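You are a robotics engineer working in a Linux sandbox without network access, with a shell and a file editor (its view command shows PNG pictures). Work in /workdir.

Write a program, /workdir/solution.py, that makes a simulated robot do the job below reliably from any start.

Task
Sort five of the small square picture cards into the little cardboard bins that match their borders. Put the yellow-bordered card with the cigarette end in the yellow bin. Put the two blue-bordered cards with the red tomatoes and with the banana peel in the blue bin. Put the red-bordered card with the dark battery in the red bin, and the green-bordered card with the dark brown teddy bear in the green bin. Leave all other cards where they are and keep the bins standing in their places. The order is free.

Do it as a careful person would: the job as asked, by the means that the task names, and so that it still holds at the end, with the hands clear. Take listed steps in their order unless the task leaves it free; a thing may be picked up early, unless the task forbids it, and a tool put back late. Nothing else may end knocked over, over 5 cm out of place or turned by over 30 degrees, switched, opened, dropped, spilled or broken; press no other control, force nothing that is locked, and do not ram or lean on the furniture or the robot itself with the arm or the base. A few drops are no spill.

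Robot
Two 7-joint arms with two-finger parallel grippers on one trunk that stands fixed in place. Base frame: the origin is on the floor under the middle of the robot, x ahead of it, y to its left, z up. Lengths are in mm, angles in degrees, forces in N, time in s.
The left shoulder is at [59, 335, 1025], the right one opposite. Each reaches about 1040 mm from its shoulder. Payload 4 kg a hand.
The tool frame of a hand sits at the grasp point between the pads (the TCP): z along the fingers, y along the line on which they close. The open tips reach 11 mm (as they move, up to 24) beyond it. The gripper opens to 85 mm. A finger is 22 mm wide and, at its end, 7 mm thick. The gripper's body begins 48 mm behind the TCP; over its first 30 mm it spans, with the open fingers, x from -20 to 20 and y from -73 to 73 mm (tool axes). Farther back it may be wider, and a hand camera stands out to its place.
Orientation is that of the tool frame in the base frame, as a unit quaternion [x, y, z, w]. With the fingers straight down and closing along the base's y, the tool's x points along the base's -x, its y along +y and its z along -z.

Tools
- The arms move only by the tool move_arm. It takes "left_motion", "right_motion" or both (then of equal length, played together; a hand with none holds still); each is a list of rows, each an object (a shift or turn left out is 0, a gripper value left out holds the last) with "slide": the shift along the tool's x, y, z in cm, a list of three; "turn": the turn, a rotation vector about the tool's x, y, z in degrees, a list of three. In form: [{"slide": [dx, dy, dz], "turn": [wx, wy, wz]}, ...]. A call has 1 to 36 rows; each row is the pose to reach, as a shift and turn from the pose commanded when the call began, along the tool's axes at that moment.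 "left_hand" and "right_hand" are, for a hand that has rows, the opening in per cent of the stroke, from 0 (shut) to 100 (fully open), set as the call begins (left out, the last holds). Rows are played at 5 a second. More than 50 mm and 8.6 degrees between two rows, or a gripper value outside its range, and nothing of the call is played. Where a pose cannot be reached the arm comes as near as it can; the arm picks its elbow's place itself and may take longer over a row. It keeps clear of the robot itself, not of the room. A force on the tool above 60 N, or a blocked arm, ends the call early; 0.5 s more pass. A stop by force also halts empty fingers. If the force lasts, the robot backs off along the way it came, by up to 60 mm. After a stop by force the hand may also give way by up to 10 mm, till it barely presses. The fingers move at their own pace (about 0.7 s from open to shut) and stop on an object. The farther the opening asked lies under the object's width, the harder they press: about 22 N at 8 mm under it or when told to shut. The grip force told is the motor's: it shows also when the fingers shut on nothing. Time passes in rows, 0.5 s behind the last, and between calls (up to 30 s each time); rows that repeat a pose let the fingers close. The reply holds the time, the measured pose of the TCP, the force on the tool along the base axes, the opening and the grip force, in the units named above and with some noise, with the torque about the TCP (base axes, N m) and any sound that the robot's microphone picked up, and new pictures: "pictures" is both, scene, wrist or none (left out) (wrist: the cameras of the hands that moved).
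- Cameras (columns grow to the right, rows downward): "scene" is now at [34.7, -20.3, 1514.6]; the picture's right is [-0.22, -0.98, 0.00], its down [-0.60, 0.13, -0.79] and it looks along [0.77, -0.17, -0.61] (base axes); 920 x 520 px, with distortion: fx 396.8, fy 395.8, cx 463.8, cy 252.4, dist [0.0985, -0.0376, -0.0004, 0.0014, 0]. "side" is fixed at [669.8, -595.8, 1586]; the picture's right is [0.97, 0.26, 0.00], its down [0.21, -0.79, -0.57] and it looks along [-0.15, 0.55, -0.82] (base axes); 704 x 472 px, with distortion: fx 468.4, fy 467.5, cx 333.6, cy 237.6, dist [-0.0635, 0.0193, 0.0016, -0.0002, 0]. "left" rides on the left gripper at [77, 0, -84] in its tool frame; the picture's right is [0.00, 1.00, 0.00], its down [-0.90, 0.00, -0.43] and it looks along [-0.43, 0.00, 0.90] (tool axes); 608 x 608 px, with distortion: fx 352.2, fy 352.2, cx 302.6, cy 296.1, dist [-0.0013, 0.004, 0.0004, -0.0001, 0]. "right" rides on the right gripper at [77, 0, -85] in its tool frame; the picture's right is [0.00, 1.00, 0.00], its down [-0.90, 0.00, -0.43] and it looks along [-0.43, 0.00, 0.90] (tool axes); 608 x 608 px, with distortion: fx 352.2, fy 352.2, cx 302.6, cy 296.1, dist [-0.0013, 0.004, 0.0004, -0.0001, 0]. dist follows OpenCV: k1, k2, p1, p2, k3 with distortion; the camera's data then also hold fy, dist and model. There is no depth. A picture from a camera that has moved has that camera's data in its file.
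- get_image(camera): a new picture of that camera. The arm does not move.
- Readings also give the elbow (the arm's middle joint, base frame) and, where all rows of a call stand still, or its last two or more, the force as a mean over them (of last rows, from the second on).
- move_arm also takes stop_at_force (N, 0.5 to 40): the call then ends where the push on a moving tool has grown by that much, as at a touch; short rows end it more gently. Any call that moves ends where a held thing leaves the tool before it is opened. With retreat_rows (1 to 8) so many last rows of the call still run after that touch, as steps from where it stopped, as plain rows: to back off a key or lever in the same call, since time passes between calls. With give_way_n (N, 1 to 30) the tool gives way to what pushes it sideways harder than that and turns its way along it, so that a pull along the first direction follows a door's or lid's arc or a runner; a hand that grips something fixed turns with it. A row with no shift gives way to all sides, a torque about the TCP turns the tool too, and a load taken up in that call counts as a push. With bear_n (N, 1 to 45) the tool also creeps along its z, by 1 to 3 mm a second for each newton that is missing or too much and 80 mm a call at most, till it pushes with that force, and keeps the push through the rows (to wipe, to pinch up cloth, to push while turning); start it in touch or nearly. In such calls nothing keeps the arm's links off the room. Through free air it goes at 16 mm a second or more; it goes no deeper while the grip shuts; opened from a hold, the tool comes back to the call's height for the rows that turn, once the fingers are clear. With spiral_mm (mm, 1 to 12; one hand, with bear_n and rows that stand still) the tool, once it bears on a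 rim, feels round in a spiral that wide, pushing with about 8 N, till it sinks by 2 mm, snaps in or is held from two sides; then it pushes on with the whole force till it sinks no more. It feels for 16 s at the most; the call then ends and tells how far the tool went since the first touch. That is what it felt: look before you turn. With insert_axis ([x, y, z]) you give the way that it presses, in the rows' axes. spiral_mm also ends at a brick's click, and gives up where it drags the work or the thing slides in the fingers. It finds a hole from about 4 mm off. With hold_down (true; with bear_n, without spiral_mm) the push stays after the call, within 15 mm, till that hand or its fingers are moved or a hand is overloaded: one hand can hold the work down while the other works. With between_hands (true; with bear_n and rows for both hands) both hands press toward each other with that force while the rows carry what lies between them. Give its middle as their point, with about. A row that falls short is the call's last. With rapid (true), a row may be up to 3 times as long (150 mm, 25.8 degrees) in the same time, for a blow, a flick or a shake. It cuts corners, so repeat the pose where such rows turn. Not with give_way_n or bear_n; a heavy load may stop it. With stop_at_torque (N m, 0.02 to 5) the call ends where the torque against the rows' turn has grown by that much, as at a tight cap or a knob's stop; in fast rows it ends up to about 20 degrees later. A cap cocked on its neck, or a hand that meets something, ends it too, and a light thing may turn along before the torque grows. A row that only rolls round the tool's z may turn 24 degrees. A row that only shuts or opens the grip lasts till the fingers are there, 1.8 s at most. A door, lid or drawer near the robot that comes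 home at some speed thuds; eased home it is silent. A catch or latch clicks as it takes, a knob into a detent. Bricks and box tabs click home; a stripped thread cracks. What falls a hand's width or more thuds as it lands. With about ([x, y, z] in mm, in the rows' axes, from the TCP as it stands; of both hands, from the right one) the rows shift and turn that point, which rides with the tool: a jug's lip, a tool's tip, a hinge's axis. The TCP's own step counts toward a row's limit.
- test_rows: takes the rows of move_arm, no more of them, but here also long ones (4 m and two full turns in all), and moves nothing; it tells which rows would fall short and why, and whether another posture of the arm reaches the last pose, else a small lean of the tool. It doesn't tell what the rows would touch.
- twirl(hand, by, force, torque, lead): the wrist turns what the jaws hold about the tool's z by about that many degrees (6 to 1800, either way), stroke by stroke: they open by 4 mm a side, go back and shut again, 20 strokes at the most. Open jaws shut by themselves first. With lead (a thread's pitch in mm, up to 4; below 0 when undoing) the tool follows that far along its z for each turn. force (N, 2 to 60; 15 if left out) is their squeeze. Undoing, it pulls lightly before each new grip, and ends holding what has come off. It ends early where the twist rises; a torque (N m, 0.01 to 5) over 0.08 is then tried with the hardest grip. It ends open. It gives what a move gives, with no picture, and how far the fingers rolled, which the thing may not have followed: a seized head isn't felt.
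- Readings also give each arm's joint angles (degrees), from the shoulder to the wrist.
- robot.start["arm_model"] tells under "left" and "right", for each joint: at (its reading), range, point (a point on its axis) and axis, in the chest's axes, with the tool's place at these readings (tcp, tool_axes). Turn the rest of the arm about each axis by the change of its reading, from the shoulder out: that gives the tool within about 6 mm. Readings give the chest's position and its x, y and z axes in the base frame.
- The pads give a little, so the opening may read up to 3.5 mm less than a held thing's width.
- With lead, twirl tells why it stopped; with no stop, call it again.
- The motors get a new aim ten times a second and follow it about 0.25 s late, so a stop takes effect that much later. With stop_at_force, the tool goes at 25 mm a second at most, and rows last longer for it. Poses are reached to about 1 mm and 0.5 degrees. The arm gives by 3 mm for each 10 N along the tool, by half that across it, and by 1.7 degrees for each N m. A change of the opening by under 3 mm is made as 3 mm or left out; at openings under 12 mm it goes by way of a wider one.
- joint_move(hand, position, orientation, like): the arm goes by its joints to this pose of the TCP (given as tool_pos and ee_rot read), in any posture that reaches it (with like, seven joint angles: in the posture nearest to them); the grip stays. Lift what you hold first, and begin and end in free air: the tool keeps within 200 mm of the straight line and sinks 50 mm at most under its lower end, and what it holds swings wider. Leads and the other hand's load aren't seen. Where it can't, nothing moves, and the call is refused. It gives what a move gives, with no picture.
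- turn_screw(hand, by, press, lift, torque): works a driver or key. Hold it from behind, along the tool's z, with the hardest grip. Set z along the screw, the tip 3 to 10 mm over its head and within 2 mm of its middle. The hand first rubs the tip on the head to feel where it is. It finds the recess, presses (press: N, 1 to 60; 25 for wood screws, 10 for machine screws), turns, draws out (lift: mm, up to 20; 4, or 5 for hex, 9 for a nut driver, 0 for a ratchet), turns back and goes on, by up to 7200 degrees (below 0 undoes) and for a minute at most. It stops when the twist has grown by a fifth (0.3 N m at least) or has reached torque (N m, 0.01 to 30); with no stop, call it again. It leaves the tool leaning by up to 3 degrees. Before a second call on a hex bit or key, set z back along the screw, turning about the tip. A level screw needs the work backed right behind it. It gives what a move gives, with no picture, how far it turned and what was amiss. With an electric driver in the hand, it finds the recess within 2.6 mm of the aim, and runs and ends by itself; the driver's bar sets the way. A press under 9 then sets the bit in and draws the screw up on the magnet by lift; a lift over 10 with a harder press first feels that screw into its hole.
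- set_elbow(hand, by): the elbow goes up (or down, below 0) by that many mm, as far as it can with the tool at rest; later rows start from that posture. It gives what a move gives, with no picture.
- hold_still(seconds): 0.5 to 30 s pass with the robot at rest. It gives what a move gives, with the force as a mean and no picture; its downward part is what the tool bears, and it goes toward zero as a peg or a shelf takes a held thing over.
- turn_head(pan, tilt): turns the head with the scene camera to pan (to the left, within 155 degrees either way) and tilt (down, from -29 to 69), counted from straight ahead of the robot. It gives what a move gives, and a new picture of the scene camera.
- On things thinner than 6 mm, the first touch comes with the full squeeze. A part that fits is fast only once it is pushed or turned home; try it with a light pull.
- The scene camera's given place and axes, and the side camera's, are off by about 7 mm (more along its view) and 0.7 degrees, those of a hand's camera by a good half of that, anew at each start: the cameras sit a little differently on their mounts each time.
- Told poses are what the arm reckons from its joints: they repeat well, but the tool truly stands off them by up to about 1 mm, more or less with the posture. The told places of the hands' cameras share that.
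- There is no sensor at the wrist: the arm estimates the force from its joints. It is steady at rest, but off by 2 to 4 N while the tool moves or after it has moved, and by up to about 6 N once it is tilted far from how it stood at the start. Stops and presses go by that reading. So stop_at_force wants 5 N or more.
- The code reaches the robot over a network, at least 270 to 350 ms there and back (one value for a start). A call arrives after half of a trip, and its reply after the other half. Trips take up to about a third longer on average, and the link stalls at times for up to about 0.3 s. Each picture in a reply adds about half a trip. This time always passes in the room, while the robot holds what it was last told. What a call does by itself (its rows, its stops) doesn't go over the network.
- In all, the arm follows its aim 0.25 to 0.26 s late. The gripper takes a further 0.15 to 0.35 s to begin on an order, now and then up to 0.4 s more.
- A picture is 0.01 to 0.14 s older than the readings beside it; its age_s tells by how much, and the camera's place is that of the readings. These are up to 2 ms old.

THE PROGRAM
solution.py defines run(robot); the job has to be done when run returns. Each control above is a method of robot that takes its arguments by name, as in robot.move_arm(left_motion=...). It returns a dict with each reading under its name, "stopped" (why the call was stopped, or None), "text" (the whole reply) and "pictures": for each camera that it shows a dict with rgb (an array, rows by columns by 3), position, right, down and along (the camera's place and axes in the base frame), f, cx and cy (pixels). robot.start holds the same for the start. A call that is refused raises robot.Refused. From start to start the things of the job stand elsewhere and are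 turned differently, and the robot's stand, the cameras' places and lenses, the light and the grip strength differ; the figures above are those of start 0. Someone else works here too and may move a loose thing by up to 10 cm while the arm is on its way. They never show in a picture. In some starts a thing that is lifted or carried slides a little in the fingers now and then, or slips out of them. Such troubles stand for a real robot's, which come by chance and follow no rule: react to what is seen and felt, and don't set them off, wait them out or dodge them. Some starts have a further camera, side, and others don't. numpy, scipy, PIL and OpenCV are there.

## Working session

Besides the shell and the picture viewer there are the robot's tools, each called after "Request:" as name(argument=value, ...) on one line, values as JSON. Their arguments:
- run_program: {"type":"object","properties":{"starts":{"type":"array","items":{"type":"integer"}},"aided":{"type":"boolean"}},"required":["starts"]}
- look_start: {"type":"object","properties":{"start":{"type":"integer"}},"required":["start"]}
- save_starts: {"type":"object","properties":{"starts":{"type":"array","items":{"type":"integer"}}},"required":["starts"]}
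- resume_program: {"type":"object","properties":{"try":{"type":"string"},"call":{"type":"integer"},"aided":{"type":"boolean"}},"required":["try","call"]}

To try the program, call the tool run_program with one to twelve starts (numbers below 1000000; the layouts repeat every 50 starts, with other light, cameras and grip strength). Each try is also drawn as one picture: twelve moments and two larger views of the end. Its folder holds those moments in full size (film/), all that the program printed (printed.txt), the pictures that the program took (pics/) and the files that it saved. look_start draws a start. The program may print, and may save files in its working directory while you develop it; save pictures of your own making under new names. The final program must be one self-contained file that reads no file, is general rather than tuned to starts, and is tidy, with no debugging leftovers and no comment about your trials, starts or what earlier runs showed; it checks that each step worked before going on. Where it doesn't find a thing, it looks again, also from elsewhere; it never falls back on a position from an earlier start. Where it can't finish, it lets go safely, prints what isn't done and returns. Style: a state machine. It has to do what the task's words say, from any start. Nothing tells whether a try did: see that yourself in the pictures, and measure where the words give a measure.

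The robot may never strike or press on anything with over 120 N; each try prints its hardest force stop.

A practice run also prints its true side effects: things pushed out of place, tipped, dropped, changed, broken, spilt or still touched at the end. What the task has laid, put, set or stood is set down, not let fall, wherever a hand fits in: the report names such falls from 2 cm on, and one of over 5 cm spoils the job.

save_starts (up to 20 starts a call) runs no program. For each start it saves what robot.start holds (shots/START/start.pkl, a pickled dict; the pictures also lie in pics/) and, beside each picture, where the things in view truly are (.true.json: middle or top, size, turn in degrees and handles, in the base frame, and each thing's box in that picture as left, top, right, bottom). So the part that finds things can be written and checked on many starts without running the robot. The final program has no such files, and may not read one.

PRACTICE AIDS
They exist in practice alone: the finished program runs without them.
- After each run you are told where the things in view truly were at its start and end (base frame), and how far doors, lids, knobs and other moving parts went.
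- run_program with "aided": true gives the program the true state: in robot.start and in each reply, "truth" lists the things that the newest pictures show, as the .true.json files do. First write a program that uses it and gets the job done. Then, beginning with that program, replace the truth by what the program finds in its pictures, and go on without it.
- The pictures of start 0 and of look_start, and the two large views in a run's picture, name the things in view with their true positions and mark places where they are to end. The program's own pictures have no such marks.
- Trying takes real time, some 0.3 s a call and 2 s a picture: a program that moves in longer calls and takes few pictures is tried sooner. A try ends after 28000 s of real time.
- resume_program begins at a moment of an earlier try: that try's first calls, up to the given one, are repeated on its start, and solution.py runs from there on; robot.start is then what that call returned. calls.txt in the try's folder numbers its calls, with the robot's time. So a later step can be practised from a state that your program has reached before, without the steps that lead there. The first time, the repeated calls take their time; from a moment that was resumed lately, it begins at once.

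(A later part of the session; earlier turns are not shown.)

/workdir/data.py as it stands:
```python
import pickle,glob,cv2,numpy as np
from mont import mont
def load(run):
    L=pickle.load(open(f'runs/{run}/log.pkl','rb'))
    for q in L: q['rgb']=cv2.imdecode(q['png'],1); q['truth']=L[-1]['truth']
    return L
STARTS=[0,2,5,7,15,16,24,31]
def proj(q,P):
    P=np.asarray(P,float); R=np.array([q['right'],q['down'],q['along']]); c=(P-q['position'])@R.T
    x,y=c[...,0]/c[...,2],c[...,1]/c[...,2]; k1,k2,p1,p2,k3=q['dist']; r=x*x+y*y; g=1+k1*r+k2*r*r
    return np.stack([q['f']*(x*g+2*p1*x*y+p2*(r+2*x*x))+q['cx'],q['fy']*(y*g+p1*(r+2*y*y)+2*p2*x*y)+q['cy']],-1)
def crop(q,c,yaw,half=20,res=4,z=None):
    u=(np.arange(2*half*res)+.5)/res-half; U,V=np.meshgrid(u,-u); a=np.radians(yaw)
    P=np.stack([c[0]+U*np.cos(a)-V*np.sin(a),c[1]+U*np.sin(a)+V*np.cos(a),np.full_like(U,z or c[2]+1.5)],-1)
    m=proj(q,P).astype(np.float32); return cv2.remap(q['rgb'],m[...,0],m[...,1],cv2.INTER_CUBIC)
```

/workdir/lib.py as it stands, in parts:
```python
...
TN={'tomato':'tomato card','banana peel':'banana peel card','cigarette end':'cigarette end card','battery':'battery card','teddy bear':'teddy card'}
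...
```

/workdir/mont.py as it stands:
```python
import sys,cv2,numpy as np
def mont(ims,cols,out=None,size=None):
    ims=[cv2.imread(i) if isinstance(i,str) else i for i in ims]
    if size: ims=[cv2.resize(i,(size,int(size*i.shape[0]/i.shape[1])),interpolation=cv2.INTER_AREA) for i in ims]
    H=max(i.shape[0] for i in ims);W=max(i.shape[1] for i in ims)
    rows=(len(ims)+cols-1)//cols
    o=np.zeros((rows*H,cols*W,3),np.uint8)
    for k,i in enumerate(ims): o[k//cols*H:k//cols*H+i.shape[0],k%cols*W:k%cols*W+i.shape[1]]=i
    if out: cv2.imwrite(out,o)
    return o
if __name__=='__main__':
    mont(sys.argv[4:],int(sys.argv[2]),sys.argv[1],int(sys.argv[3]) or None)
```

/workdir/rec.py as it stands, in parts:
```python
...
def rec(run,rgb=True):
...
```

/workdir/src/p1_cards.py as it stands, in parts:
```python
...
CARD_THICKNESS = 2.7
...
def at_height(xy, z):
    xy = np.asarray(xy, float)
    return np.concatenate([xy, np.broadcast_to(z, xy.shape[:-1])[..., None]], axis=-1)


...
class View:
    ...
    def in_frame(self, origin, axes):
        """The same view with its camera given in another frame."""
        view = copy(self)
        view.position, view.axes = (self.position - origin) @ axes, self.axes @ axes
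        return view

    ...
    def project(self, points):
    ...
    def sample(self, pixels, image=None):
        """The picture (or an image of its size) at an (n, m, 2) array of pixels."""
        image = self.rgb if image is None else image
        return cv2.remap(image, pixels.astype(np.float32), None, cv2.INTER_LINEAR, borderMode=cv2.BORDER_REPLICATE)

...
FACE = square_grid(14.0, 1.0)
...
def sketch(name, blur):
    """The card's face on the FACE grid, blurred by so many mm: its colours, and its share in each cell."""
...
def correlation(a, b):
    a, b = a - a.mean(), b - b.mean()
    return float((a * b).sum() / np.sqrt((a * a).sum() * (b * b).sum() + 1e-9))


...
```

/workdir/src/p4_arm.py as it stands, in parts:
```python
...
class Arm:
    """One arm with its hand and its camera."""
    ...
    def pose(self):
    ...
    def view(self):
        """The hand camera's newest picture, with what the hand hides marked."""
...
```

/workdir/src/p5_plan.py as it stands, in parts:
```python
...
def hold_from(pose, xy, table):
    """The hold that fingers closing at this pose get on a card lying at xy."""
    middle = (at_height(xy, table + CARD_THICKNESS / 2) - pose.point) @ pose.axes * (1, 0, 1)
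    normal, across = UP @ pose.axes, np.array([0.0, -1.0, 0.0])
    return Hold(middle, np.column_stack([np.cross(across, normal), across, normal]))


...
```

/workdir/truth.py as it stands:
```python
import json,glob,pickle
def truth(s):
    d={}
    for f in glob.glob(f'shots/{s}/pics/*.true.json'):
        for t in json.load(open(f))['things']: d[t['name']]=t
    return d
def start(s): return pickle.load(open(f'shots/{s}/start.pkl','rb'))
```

```bash
cd /workdir && cat src/p6_job.py
```

```text
SURE = 0.85
PLAUSIBLE = 0.65
MOST_ATTEMPTS = 12
MOST_ENTRIES = 5
MOST_MISHAPS = 10
CARRY_CLEARANCE = 16.0


class State(Enum):
    SURVEY = auto()
    CHOOSE = auto()
    SEARCH = auto()
    APPROACH = auto()
    DRAG = auto()
    ALIGN = auto()
    GRASP = auto()
    LIFT = auto()
    CARRY = auto()
    LOWER = auto()
    RELEASE = auto()
    SET_DOWN = auto()
    VERIFY = auto()
    RECOVER = auto()
    FINISH = auto()
    DONE = auto()


class Job:
    """The state machine: each state is the method of its name, and returns the next state."""

    def __init__(self, robot):
        self.robot = robot
        self.arms = [Arm(robot, side) for side in ("left", "right")]
        self.arm = self.arms[1]
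        self.table, self.touches, self.x_range = None, [], None
        self.cards, self.bins, self.missing = {}, {}, set(CARDS) | set(BORDER_RGB)
        self.todo, self.handled, self.sorted = list(CARDS), set(), set()
        self.attempts = dict.fromkeys(CARDS, 0)
        self.failed = {name: [] for name in CARDS}
        self.plan = self.hold = self.release_pose = None
        self.entries = self.mishaps = 0

    def run(self):
        state = State.SURVEY
        while state is not State.DONE:
            try:
                state = self.step(state)
            except (Interrupted, self.robot.Refused) as trouble:
                print(f"{state.name} was cut short: {trouble}")
                self.mishaps += 1
                state = State.RECOVER if self.mishaps < MOST_MISHAPS + 3 else State.DONE
        for name, (colour, _) in CARDS.items():
            if name not in self.sorted:
                print(f"Not done: the {name} card was not seen in the {colour} bin.")

    def step(self, state):
        return getattr(self, state.name.lower())()

    # What is known

    @property
    def name(self):
        return self.todo[0]

    @property
    def card(self):
        return self.cards[self.name]

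    @property
    def colour(self):
        return CARDS[self.name][0]

    @property
    def goal(self):
        return self.bins[self.colour]

    @property
    def rim(self):
        return self.table + BIN_HEIGHT

    @property
    def face(self):
        return self.table + CARD_THICKNESS

    def surroundings(self, sightings=()):
        """What the hand has to keep clear of near the card in work: the other cards, the bins and the table."""
        others = [card for name, card in self.cards.items() if name != self.name and name not in self.sorted]
        others += [card for card in sightings if np.linalg.norm(card.xy - self.card.xy) > 28]
        return others, list(self.bins.values()), self.table

    def note_bins(self, view):
        """Takes down the bins in this view; gives their colours."""
        seen = {colour: find_bin(view, self.rim, colour) for colour in BORDER_RGB}
        seen = {colour: place for colour, place in seen.items() if place}
        self.bins.update(seen)
        self.missing -= set(seen)
        return set(seen)

    def note_cards(self, sightings, least=SURE):
        """Takes down the best sighting of each card, if it is good enough; gives their names."""
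        seen = {card.name: card for card in sorted(sightings, key=lambda card: card.likeness) if card.likeness > least}
        for name, card in seen.items():
            goal = self.bins.get(CARDS[name][0])
            if goal and lies_in(card.xy, goal):
                self.sorted.add(name)
            if name in self.cards and np.linalg.norm(card.xy - self.cards[name].xy) > 20:
                self.failed[name].clear()
        self.cards.update(seen)
        self.missing -= set(seen)
        return set(seen)

    def sightings(self, view, half, most):
        """The cards that the view shows within half of where the card in work should be."""
        backs = find_backs(view, self.face, self.card.xy, half, self.name) if self.card.face_down else []
        return find_cards(view, self.face, self.card.xy, half, most) + backs

    def check_hold(self, view):
        """Takes down how the card sits in the fingers; gives how far it has slid."""
        if not self.arm.holds_something:
            raise Interrupted("the fingers are empty")
        before, pose = self.hold, self.arm.pose
        self.hold = measure_hold(view.in_frame(pose.point, pose.axes), before, self.name)
        return np.linalg.norm(self.hold.corners() - before.corners(), axis=1).max()

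    def forget_hold(self):
        self.card.xy, self.hold = self.arm.pose.to_base(self.hold.middle)[:2], None

    # Moves

    def raised(self, pose):
        """The pose, lifted if need be so that the hand and its card pass over the bins."""
        points = gripper_points(GRIP_OPENING)
        if self.hold:
            points = np.concatenate([points, self.hold.corners()])
        return pose.shifted(UP * max(0.0, self.rim + CARRY_CLEARANCE - pose.to_base(points)[:, 2].min()))

    def rise(self):
        clear = self.raised(self.arm.aim)
        if clear.point[2] - self.arm.aim.point[2] > 4:
            self.arm.move(clear, speed=80)

    def use(self, arm):
        """Makes this the working arm, with the other one out of its way."""
        if arm is not self.arm:
            self.rise()
            self.arm.park()
            self.arm = arm

    def nearest_arm(self, xy):
        """The arm whose shoulder is nearest, with a bonus for the working one."""
        return min(self.arms, key=lambda arm: np.linalg.norm(xy - arm.shoulder[:2]) - 60 * (arm is self.arm))

    def look_at(self, xy, height, opening=None):
        self.rise()
        pose = self.raised(self.arm.viewpoint(at_height(xy, self.table), height))
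        return self.arm.move(pose, opening=opening, look=True)

    def carry_over(self, pose):
        """Takes the held card round the bins to over this pose; gives the view from there."""
        self.rise()
        others, bins, _ = self.surroundings()
        way = route(self.arm.aim, self.raised(pose), others, bins, self.x_range)
        view = self.arm.move(*map(self.raised, way), speed=160, look=True)
        self.check_hold(view)
        return view

    def grasp_failed(self):
        self.failed[self.name].append(self.plan.key)
        return State.VERIFY

    # States

    def survey(self):
        """Two pictures from each hand give the cameras' true places, the table's height, the bins and the cards."""
        for arm in self.arms:
            arm.park()
        for x in (730.0, 620.0, 820.0):
            pairs = []
            for arm in self.arms:
                stations = [arm.viewpoint(np.array([x, arm.sign * y, arm.shoulder[2]]), 190) for y in (120, 380)]
                pairs.append([arm.move(station, look=True) for station in stations])
                arm.calibrate(pairs[-1])
            views = sum(pairs, [])
            for level in levels(pairs):
                self.table, self.bins = level - CARD_THICKNESS / 2, {}
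                if len(set().union(*map(self.note_bins, views))) >= 2:
                    self.note_cards([card for view in views for card in find_cards(view, self.face, view.position[:2], 300)])
                    self.missing = (set(CARDS) - set(self.cards)) | (set(BORDER_RGB) - set(self.bins))
                    xs = [thing.xy[0] for thing in [*self.cards.values(), *self.bins.values()]]
                    self.x_range = (min(xs) - 15, max(xs) + 60)
                    self.arms[0].park()
                    return State.CHOOSE
        print("No table with bins was found.")
        return State.DONE

    def choose(self):
        """Takes the next card, and the arm that suits it. A card that gives trouble waits for the others."""
        self.todo = [name for name in self.todo if name not in self.sorted and self.attempts[name] < MOST_ATTEMPTS]
        self.todo.sort(key=lambda name: self.attempts[name] // 4)
        if not self.todo or self.mishaps >= MOST_MISHAPS:
            return State.FINISH
        self.attempts[self.name] += 1
        if {self.name, self.colour} & self.missing:
            return State.SEARCH
        self.plan = plan_grasp(self.arms, self.card, self.goal, self.failed[self.name], *self.surroundings())
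        self.use(self.plan.arm if self.plan else self.nearest_arm(self.card.xy))
        return State.APPROACH

    def search(self):
        """Looks for a missing card or bin from over the bins and all over the table, nearest to its last place first."""
        wanted = {self.name, self.colour} & self.missing
        last = [thing.xy for key, thing in {**self.cards, **self.bins}.items() if key in wanted]
        spots = [place.xy for place in self.bins.values()]
        spots += [np.array(xy, float) for xy in product((590, 750, 910), (-420, -140, 140, 420))]
        spots.sort(key=lambda xy: np.linalg.norm(xy - last[0]) if last else -self.arm.sign * xy[1])
        for xy in spots:
            self.use(self.nearest_arm(xy))
            view = self.look_at(xy, 340)
            self.note_bins(view)
            self.note_cards(find_cards(view, self.face, xy, 220, 50))
            if not wanted & self.missing:
                return State.CHOOSE
        self.attempts[self.name] += MOST_ATTEMPTS // 2
        return State.CHOOSE

    def approach(self):
        """Looks at the card and what stands round it from straight above, and settles how to take it."""
        expected = self.card.xy
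        view = self.look_at(expected, 280, opening=APPROACH_OPENING)
        self.note_bins(view)
        sightings = self.sightings(view, 140, 25)
        if self.name not in self.note_cards(sightings):
            return State.VERIFY
        if np.linalg.norm(self.card.xy - expected) > 25 or self.name in self.sorted:
            return State.CHOOSE
        surroundings = self.surroundings(sightings)
        for arms in ([self.arm], self.arms):
            self.plan = plan_grasp(arms, self.card, self.goal, self.failed[self.name], *surroundings)
            if self.plan:
                return State.ALIGN
        self.plan = plan_drag(self.arms, self.card, *surroundings)
        if self.plan:
            return State.DRAG
        self.attempts[self.name] += MOST_ATTEMPTS // 2
        return State.CHOOSE

    def drag(self):
        """Draws the card along under a light finger tip: clear of what hems it in, or from a rim into the bin."""
        arm, pose = self.plan.arm, self.plan.pose
        self.use(arm)
        arm.move(self.raised(pose), opening=0)
        if not arm.feel(pose.shifted(8 * UP), speed=25) and arm.feel(pose.shifted(-12 * UP), speed=10):
            pressed = arm.aim.shifted(-2 * UP)
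            arm.move(pressed, pressed.shifted(self.plan.stroke), speed=20)
        return State.VERIFY

    def align(self):
        """Brings the open fingers just over the card, and corrects the grasp by a close picture."""
        arm, pose, card = self.plan.arm, self.plan.pose, self.card
        self.use(arm)
        arm.move(self.raised(pose), opening=APPROACH_OPENING)
        if arm.feel(pose.shifted(ALIGN_HEIGHT * UP), speed=25, look=True):
            return self.grasp_failed()
        if not self.note_cards([each for each in self.sightings(arm.view(), 10, 3) if each.name == card.name], PLAUSIBLE):
            return self.grasp_failed() if self.plan.card_in_view else State.GRASP
        turn = wrapped(self.card.yaw - card.yaw, np.pi / 2)
        if np.linalg.norm(self.card.xy - card.xy) > 7 or abs(turn) > np.radians(8):
            return self.grasp_failed()
        point = at_height(self.card.xy + turned(pose.point[:2] - card.xy, turn), pose.point[2])
        self.plan.pose = Pose(point, pose.yaw + turn, turned(pose.lean, turn))
        return State.GRASP

    def grasp(self):
        """Sets the finger tips on the table beside the card and closes them gently."""
        arm, pose = self.arm, self.plan.pose
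        touched = arm.feel(pose.shifted(8 * UP), pose.shifted(-12 * UP), speed=10)
        ground = arm.pose.to_base(gripper_points(APPROACH_OPENING))[:, 2].min()
        if not touched or ground > self.table + 7:
            return self.grasp_failed()
        self.plan.pose = arm.pose
        self.handled.add(self.name)
        arm.set_fingers(GRIP_OPENING)
        if not arm.holds_something or abs(arm.opening - 2 * CARD_HALF) > 1.6:
            arm.set_fingers(APPROACH_OPENING)
            return self.grasp_failed()
        self.touches.append(ground)
        self.table = min(self.touches)
        self.hold, self.entries = hold_from(arm.pose, self.card.xy, ground), 0
        return State.LIFT

    def lift(self):
        self.check_hold(self.arm.move(self.raised(self.arm.aim), speed=80, look=True))
        return State.CARRY

    def carry(self):
        """Takes the card to beside its bin's long wall, from where the camera sees the whole rim."""
        self.entries += 1
        pose = Releases(self.arm, self.goal, self.table).best(self.hold)[1]
        if pose is None or self.entries > MOST_ENTRIES:
            return State.SET_DOWN
        across = heading(self.goal.yaw)
        view = self.carry_over(pose.shifted(at_height(np.copysign(52, -across @ heading(pose.yaw)) * across, 0.0)))
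        if self.colour not in self.note_bins(view):
            outward = heading(self.arm.bearing(self.goal.xy))
            if not any(self.colour in self.note_bins(self.look_at(self.goal.xy + way * outward, 300)) for way in (0, -90, 90)):
                self.missing.add(self.colour)
                return State.SET_DOWN
        self.release_pose = Releases(self.arm, self.goal, self.table).best(self.hold, pose.yaw)[1]
        if self.release_pose is None or np.linalg.norm(self.release_pose.point - pose.point) > 25:
            return State.CARRY
        return State.LOWER

    def lower(self):
        """Checks rim and card once more from over the bin, then goes down into it."""
        arm, pose = self.arm, self.release_pose
        view = arm.move(self.raised(pose), speed=120, look=True)
        if self.check_hold(view) > 2.5 or rim_agreement(view, self.goal, self.rim, self.colour)[1] < 0.5:
            return State.CARRY
        arm.feel(pose, speed=25)
        if not arm.holds_something:
            raise Interrupted("the fingers are empty")
        return State.RELEASE if arm.pose.point[2] < pose.point[2] + 5 else State.CARRY

    def release(self):
        self.forget_hold()
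        self.arm.set_fingers(RELEASE_OPENING)
        return State.VERIFY

    def set_down(self):
        """Lays the card back where it came from."""
        self.carry_over(self.plan.pose)
        self.arm.feel(self.plan.pose.shifted(2 * UP), speed=20)
        self.forget_hold()
        self.arm.set_fingers(APPROACH_OPENING)
        return self.grasp_failed()

    def verify(self):
        """Looks where the card lies now: in its bin, or else on the table, on a rim or face down."""
        xy, goal = self.card.xy, self.goal
        self.missing.add(self.name)
        view = self.look_at(xy, 280)
        self.note_bins(view)
        sightings = find_cards(view, self.face, xy, 140, 25)
        if self.name in self.note_cards(sightings) or self.name not in self.handled:
            return State.CHOOSE
        for card in find_cards(view, self.rim + CARD_THICKNESS, goal.xy, 45, 4):
            if card.name == self.name and card.likeness > SURE:
                self.cards[self.name] = card
                pose = next(rests(self.arm, card, self.rim + CARD_THICKNESS), None)
                self.plan = Drag(self.arm, pose, at_height(goal.xy - card.xy, 0.0))
                return State.DRAG if pose else State.CHOOSE
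        shaded = [card for card in sightings if card.name == self.name and lies_in(card.xy, goal)]
        if not self.note_cards(shaded, PLAUSIBLE):
            self.note_cards(find_backs(view, self.face, xy, 100, self.name))
        return State.CHOOSE

    def recover(self):
        """Goes on after a move that was cut short."""
        if self.x_range is None:
            return State.SURVEY
        if self.hold is None:
            return State.CHOOSE
        if self.arm.holds_something:
            return State.SET_DOWN
        print(f"The {self.name} card slipped out of the fingers.")
        self.forget_hold()
        return State.VERIFY

    def finish(self):
        self.rise()
        self.arm.park()
        return State.DONE


def run(robot):
    Job(robot).run()
```

```bash
cd /workdir && cat t9.py rec.py summ.py grasps.py lib.py; ls runs
```

```text
from lib import *
from rec import rec
import sys,time
for run in sys.argv[1:]:
  R=rec(run)
  class F: start=R[0]
  for q in R[1:]:
    if q['state'][0] in('LIFT','CARRY','LOWER') and q['pictures']:
        a=Arm(F,q['args']['side']); a.reply=q; a.mount=q['args']['mount']; n=q['state'][1]; t=q['TR'][TN[n]]
        if q['state'][0]=='LIFT': h=hold_from(a.pose,np.array(t['centre'][:2]),t['centre'][2]-1.35)
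        t0=time.time(); r=measure_hold(a.view().in_frame(a.pose.point,a.pose.axes),h,n)
        ang=lambda h:np.degrees(np.arctan2(h.axes[2,0],h.axes[0,0])).round(0)
        print(q['n'],n,h.middle.round(1),ang(h),r and ((r.middle-h.middle).round(1),ang(r)-ang(h)),round(measure_hold.score,2),round(time.time()-t0,2))
import glob,pickle,cv2,numpy as np,sys
from mont import mont
def rec(run,rgb=True):
    d=glob.glob(f'runs/{run}')[0]; R=pickle.load(open(d+'/rec.pkl','rb'))
    fs=sorted([f for f in glob.glob(d+'/pics/*.png') if '/000_' not in f],key=lambda f:int(f.split('/')[-1].split('_')[0])); k=0
    for i,q in enumerate(R):
        q['n']=i
        for c,p in q['pictures'].items():
            if i==0: p['file']=f'{d}/pics/000_{c}.png'
            else: p['file']=fs[k]; k+=1
            if rgb: p['rgb']=cv2.imread(p['file'])[...,::-1]
    return R
if __name__=='__main__':
    ims=[]
    for a in sys.argv[3:]:
        run,ns=a.split(':'); R=rec(run,False)
        for n in ns.split(','):
            im=cv2.imread(list(R[int(n)]['pictures'].values())[0]['file']); cv2.putText(im,f'{run} #{n}',(5,600),0,.8,(0,255,255),2); ims.append(im)
    mont(ims,int(sys.argv[1]),'v/a.png',int(sys.argv[2]))
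import sys,re,glob
for pat in sys.argv[1:]:
  for d in sorted(glob.glob('runs/'+pat),key=lambda d:(d[:8],int(d.split('start')[1]))):
    out=[];last=None
    for l in open(d+'/log.txt'):
        m=re.match(r"([A-Z_]+) \[(?:'(.*)')?\]",l)
        if m and m[1] not in('CHOOSE','SURVEY'):
            if m[2]!=last: out.append('|'+(m[2] or '')[:3]+':'); last=m[2]
            out.append(m[1])
        if 'Traceback' in l: out.append('CRASH')
    s=' '.join(out).replace('APPROACH ALIGN GRASP LIFT CARRY LOWER RELEASE VERIFY','ok').replace('APPROACH ALIGN GRASP LIFT','pick').replace('CARRY LOWER RELEASE VERIFY','put')
    print(d[5:],s)
import sys,glob,pickle,numpy as np
from scipy.spatial.transform import Rotation
TN={'tomato':'tomato card','banana peel':'banana peel card','cigarette end':'cigarette end card','battery':'battery card','teddy bear':'teddy card'}
for pat in sys.argv[1:]:
  for d in sorted(glob.glob('runs/'+pat)):
    R=pickle.load(open(d+'/rec.pkl','rb'))
    for i,q in enumerate(R):
        if i and q['state'][0]=='GRASP' and R[i-1]['state'][0]!='GRASP':
            s=q['args']['side']; n=R[i+1]; A=Rotation.from_quat(q[s+'_ee_rot']).as_matrix(); t=q['TR'].get(TN[q['state'][1]])
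            off=((np.array(t['centre'])-q[s+'_tool_pos'])@A).round(1) if t else ''
            print(d[5:],i,s[0],q['state'][1][:3],'lean',round(np.degrees(np.arcsin(A[2,0]))),'roll',round(np.degrees(A[2,1]),1),'off',off,'Fz',q[s+'_force'][2],n[s+'_force'][2],'d',(np.array(n[s+'_tool_pos'])-q[s+'_tool_pos']).round(1),'op',n[s+'_opening'],n[s+'_grip_force'],n['state'][0][:2],'' if R[i+2]['state'][0]=='LIFT' else 'FAIL')
import glob
from data import *
from truth import *
for f in sorted(glob.glob('src/p*.py')): exec(compile(open(f).read(),f,'exec'))
TN={'tomato':'tomato card','banana peel':'banana peel card','cigarette end':'cigarette end card','battery':'battery card','teddy bear':'teddy card'}
BN={'yellow':'yellow other-waste bin','blue':'blue kitchen waste bin','red':'red hazardous waste bin','green':'green recycling bin'}
class Fake:
    def __init__(s,k): s.start=start(k)
003_start0
004_start0
004_start15
004_start16
004_start2
004_start24
004_start31
004_start5
004_start7
005_start0
006_start0
007_start1
007_start2
007_start3
007_start4
007_start5
007_start6
008_start0
008_start1
009_start3
009_start6
009_start7
009_start8
```

```bash
cd /workdir && grep -n "hold" runs/009_start8/log.txt | tail -22; grep -n "teddy" runs/009_start8/log.txt | head -40; python t9.py 009_start8
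```

```text
43:     hold [-8.1, 0.0, 23.5] 15.9 -> ([-8.1, 0.0, 23.5], 15.9) 0.93
48:     hold [-8.1, 0.0, 23.5] 15.9 -> ([-8.1, 0.0, 23.5], 15.9) 0.92
53:     hold [-8.1, 0.0, 23.5] 15.9 -> ([-8.6, -0.0, 23.3], 21.9) 0.92
86:     hold [-0.6, -0.0, 22.2] 0.2 -> ([-0.1, 0.0, 22.2], 0.2) 0.93
90:     hold [-0.1, 0.0, 22.2] 0.2 -> ([-0.6, 0.0, 22.2], 0.2) 0.9
96:     hold [-0.6, 0.0, 22.2] 0.2 -> ([-0.1, 0.0, 22.2], 0.2) 0.93
148:     hold [-4.0, 0.0, 24.3] 16.1 -> ([-3.5, 0.0, 24.4], 16.1) 0.95
153:     hold [-3.5, 0.0, 24.4] 16.1 -> ([-4.0, 0.0, 24.3], 16.1) 0.93
159:     hold [-4.0, 0.0, 24.3] 16.1 -> ([-4.0, 0.0, 24.3], 16.1) 0.93
191:     hold [-8.0, 0.0, 23.3] 20.2 -> ([-7.5, 0.0, 23.5], 20.2) 0.94
195:     hold [-7.5, 0.0, 23.5] 20.2 -> ([-8.0, 0.0, 23.3], 20.2) 0.95
201:     hold [-8.0, 0.0, 23.3] 20.2 -> ([-8.0, 0.0, 23.3], 20.2) 0.95
232:     hold [-5.1, -0.0, 25.4] 30.1 -> ([-5.5, -0.0, 25.2], 30.1) 0.86
236:     hold [-5.5, -0.0, 25.2] 30.1 -> ([-5.5, 0.0, 25.2], 30.1) 0.89
242:     hold [-5.5, 0.0, 25.2] 30.1 -> ([-5.9, -0.0, 24.8], 48.1) 0.88
246:     hold [-5.9, -0.0, 24.8] 48.1 -> ([-5.4, -0.0, 25.1], 30.1) 0.85
251:     hold [-5.4, -0.0, 25.1] 30.1 -> ([-5.8, -0.0, 24.7], 48.1) 0.82
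255:     hold [-5.8, -0.0, 24.7] 48.1 -> ([-5.8, -0.0, 24.7], 54.1) 0.86
260:     hold [-5.8, -0.0, 24.7] 54.1 -> ([-5.3, -0.0, 24.9], 30.1) 0.89
264:     hold [-5.3, -0.0, 24.9] 30.1 -> ([-5.3, -0.0, 24.9], 30.1) 0.85
269:     hold [-5.3, -0.0, 24.9] 30.1 -> ([-5.3, -0.0, 24.9], 30.1) 0.88
217:APPROACH ['teddy bear']
222:ALIGN ['teddy bear']
226:GRASP ['teddy bear']
229:LIFT ['teddy bear']
230:      TRUTH teddy card [733.0, -374.0, 762.0] -> [733.0, -374.0, 828.0] 170.0 0
233:CARRY ['teddy bear']
234:      TRUTH teddy card [733.0, -374.0, 828.0] -> [854.0, -342.0, 831.0] 134.0 18
239:LOWER ['teddy bear']
240:      TRUTH teddy card [854.0, -342.0, 831.0] -> [879.0, -387.0, 833.0] 134.0 18
243:CARRY ['teddy bear']
244:      TRUTH teddy card [879.0, -387.0, 833.0] -> [852.0, -341.0, 837.0] 134.0 19
248:LOWER ['teddy bear']
249:      TRUTH teddy card [852.0, -341.0, 837.0] -> [878.0, -386.0, 832.0] 134.0 18
252:CARRY ['teddy bear']
253:      TRUTH teddy card [878.0, -386.0, 832.0] -> [851.0, -341.0, 836.0] 134.0 18
257:LOWER ['teddy bear']
258:      TRUTH teddy card [851.0, -341.0, 836.0] -> [883.0, -387.0, 837.0] 133.0 14
261:CARRY ['teddy bear']
262:      TRUTH teddy card [883.0, -387.0, 837.0] -> [851.0, -341.0, 833.0] 134.0 19
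266:LOWER ['teddy bear']
267:      TRUTH teddy card [851.0, -341.0, 833.0] -> [879.0, -386.0, 832.0] 134.0 18
271:      TRUTH teddy card [879.0, -386.0, 832.0] -> [878.0, -386.0, 777.0] 134.0 18
273:RELEASE ['teddy bear']
274:      TRUTH teddy card [878.0, -386.0, 777.0] -> [878.0, -385.0, 763.0] 129.0 0
276:VERIFY ['teddy bear']
281:CHOOSE ['teddy bear']
14 cigarette end [-7.9  0.  22.9] 16.0 (array([0., 0., 0.]), np.float64(0.0)) 0.93 0.32
15 cigarette end [-7.9  0.  22.9] 16.0 (array([0., 0., 0.]), np.float64(0.0)) 0.93 0.29
16 cigarette end [-7.9  0.  22.9] 16.0 (array([0., 0., 0.]), np.float64(0.0)) 0.93 0.3
26 tomato [-0.   0.  22.1] -0.0 (array([0., 0., 0.]), np.float64(0.0)) 0.93 0.31
27 tomato [-0.   0.  22.1] -0.0 (array([0., 0., 0.]), np.float64(0.0)) 0.91 0.32
28 tomato [-0.   0.  22.1] -0.0 (array([0., 0., 0.]), np.float64(0.0)) 0.92 0.32
43 banana peel [-3.6 -0.  23.9] 16.0 (array([0., 0., 0.]), np.float64(0.0)) 0.93 0.32
44 banana peel [-3.6 -0.  23.9] 16.0 (array([0., 0., 0.]), np.float64(0.0)) 0.92 0.3
45 banana peel [-3.6 -0.  23.9] 16.0 (array([0., 0., 0.]), np.float64(0.0)) 0.93 0.31
56 battery [-7.7 -0.  22.9] 20.0 (array([0.5, 0. , 0.2]), np.float64(0.0)) 0.94 0.32
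57 battery [-7.7 -0.  22.9] 20.0 (array([0., 0., 0.]), np.float64(0.0)) 0.95 0.31
58 battery [-7.7 -0.  22.9] 20.0 (array([0., 0., 0.]), np.float64(0.0)) 0.95 0.32
68 teddy bear [-5.7 -0.  24.3] 30.0 (array([ 0.3, -0. ,  0.4]), np.float64(18.0)) 0.87 0.31
69 teddy bear [-5.7 -0.  24.3] 30.0 (array([0.4, 0. , 0.3]), np.float64(0.0)) 0.89 0.29
70 teddy bear [-5.7 -0.  24.3] 30.0 (array([0.4, 0. , 0.3]), np.float64(0.0)) 0.88 0.3
71 teddy bear [-5.7 -0.  24.3] 30.0 (array([ 0.3, -0. ,  0.4]), np.float64(18.0)) 0.84 0.3
72 teddy bear [-5.7 -0.  24.3] 30.0 (array([0.4, 0. , 0.3]), np.float64(0.0)) 0.82 0.34
73 teddy bear [-5.7 -0.  24.3] 30.0 (array([0.4, 0. , 0.3]), np.float64(0.0)) 0.86 0.29
74 teddy bear [-5.7 -0.  24.3] 30.0 (array([ 0.3, -0. ,  0.4]), np.float64(18.0)) 0.88 0.31
75 teddy bear [-5.7 -0.  24.3] 30.0 (array([ 0.3, -0. ,  0.4]), np.float64(18.0)) 0.86 0.33
76 teddy bear [-5.7 -0.  24.3] 30.0 (array([ 0.3, -0. ,  0.4]), np.float64(18.0)) 0.87 0.35
```

```bash
cd /workdir && cat > t11.py <<'E'
from lib import *
from rec import rec
import sys,time
def profile(view, hold, name):
    def detail(image):
        unshaded = image / (cv2.GaussianBlur(image.mean(axis=-1), (0, 0), 2.5)[..., None] + 0.01)
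        return unshaded - cv2.GaussianBlur(unshaded, (0, 0), 4)
    faces = [detail(np.rot90(sketch(name, 0.5)[0], quarter).copy()) for quarter in range(4)]
    out=[]
    for tilt in np.radians(np.arange(-60, 61, 6)):
        axes = hold.axes @ Rotation.from_rotvec([0, tilt, 0]).as_matrix(); b=0
        for slide in np.arange(-4, 4.1, 0.5):
            middle = hold.middle + slide * axes[:, 0]
            seen = detail(view.sample(view.project(middle + at_height(FACE, CARD_THICKNESS / 2) @ axes.T)))
            b=max(b,max(correlation(seen, face) for face in faces))
        out.append(b)
    return np.array(out)
for run in sys.argv[1:]:
  R=rec(run)
  class F: start=R[0]
  for q in R[1:]:
    if q['state'][0] in('LIFT','CARRY','LOWER') and q['pictures']:
        a=Arm(F,q['args']['side']); a.reply=q; a.mount=q['args']['mount']; n=q['state'][1]; t=q['TR'][TN[n]]
        if not a.holds_something: continue
        if q['state'][0]=='LIFT': h=hold_from(a.pose,np.array(t['centre'][:2]),t['centre'][2]-1.35)
        p=profile(a.view().in_frame(a.pose.point,a.pose.axes),h,n)
        if p.argmax()!=10 or q['state'][0]=='LIFT': print(run,q['n'],n[:3],round(np.degrees(np.arctan2(h.axes[2,0],h.axes[0,0]))),' '.join('%2d'%(100*x) for x in p[4:17]), round(p.max()-p[10],2))
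E
python t11.py 009_start8 009_start3 009_start6 009_start7
```

```text
009_start8 14 cig 16 56 61 64 68 76 87 93 92 86 80 76 77 80 0.0
009_start8 26 tom 0 55 57 60 72 74 80 92 81 65 62 62 60 60 0.0
009_start8 43 ban 16 58 62 70 76 81 91 92 89 85 83 83 85 88 0.0
009_start8 56 bat 20 52 58 64 71 81 92 93 89 85 80 80 84 87 0.0
009_start8 68 ted 30 48 55 59 72 81 85 86 85 85 86 85 81 73 0.0
009_start8 71 ted 30 47 54 58 71 80 82 83 83 83 84 83 79 71 0.01
009_start8 74 ted 30 49 55 60 74 83 87 87 87 87 88 87 83 74 0.0
009_start8 75 ted 30 48 54 58 71 80 85 85 85 85 85 84 80 72 0.0
009_start8 76 ted 30 49 55 60 73 83 86 86 86 86 87 86 82 73 0.01
009_start3 13 cig 10 43 52 61 69 75 84 92 90 83 72 67 66 69 0.0
009_start3 26 tom 13 56 60 72 74 76 81 92 88 83 75 68 68 74 0.0
009_start3 38 ban 0 51 58 62 69 76 82 96 83 60 63 62 64 64 0.0
009_start3 50 bat 10 48 50 57 62 70 86 94 87 83 76 73 71 73 0.0
009_start3 63 ted 0 40 40 45 59 60 78 88 80 64 59 57 57 57 0.0
009_start6 14 cig 20 56 63 68 72 79 87 90 89 88 86 87 86 84 0.0
009_start6 27 cig 20 57 61 68 74 82 89 92 92 90 89 90 90 85 0.0
009_start6 28 cig 20 59 63 68 73 81 89 92 94 93 92 92 90 85 0.01
009_start6 29 cig 20 59 63 68 73 81 90 93 93 92 91 90 91 86 0.01
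009_start6 47 tom 10 54 60 71 71 74 84 89 84 76 70 68 69 71 0.0
009_start6 59 ban 10 58 61 63 71 78 91 92 87 81 70 65 68 73 0.0
009_start6 72 bat 10 55 61 70 75 82 91 96 90 72 56 55 55 54 0.0
009_start6 83 ted 0 39 40 48 53 60 82 90 81 66 57 54 52 52 0.0
009_start7 21 cig 30 60 66 71 76 82 89 91 92 91 91 90 85 82 0.0
009_start7 22 cig 30 60 67 72 77 83 90 92 92 92 91 91 86 83 0.0
009_start7 23 cig 30 60 67 72 77 82 90 92 92 91 91 91 85 82 0.0
009_start7 33 tom 10 46 52 51 58 70 81 89 84 74 59 59 59 59 0.0
009_start7 45 ban 10 52 53 63 67 74 84 95 89 84 78 76 75 75 0.0
009_start7 58 bat 25 56 63 70 75 78 88 90 90 89 89 89 87 80 0.0
009_start7 59 bat 25 55 63 70 74 78 86 89 89 88 88 88 85 80 0.0
009_start7 60 bat 25 57 65 69 73 77 85 88 88 87 87 87 85 80 0.0
009_start7 70 ted 20 50 57 55 65 76 85 87 85 84 84 85 85 85 0.0
```

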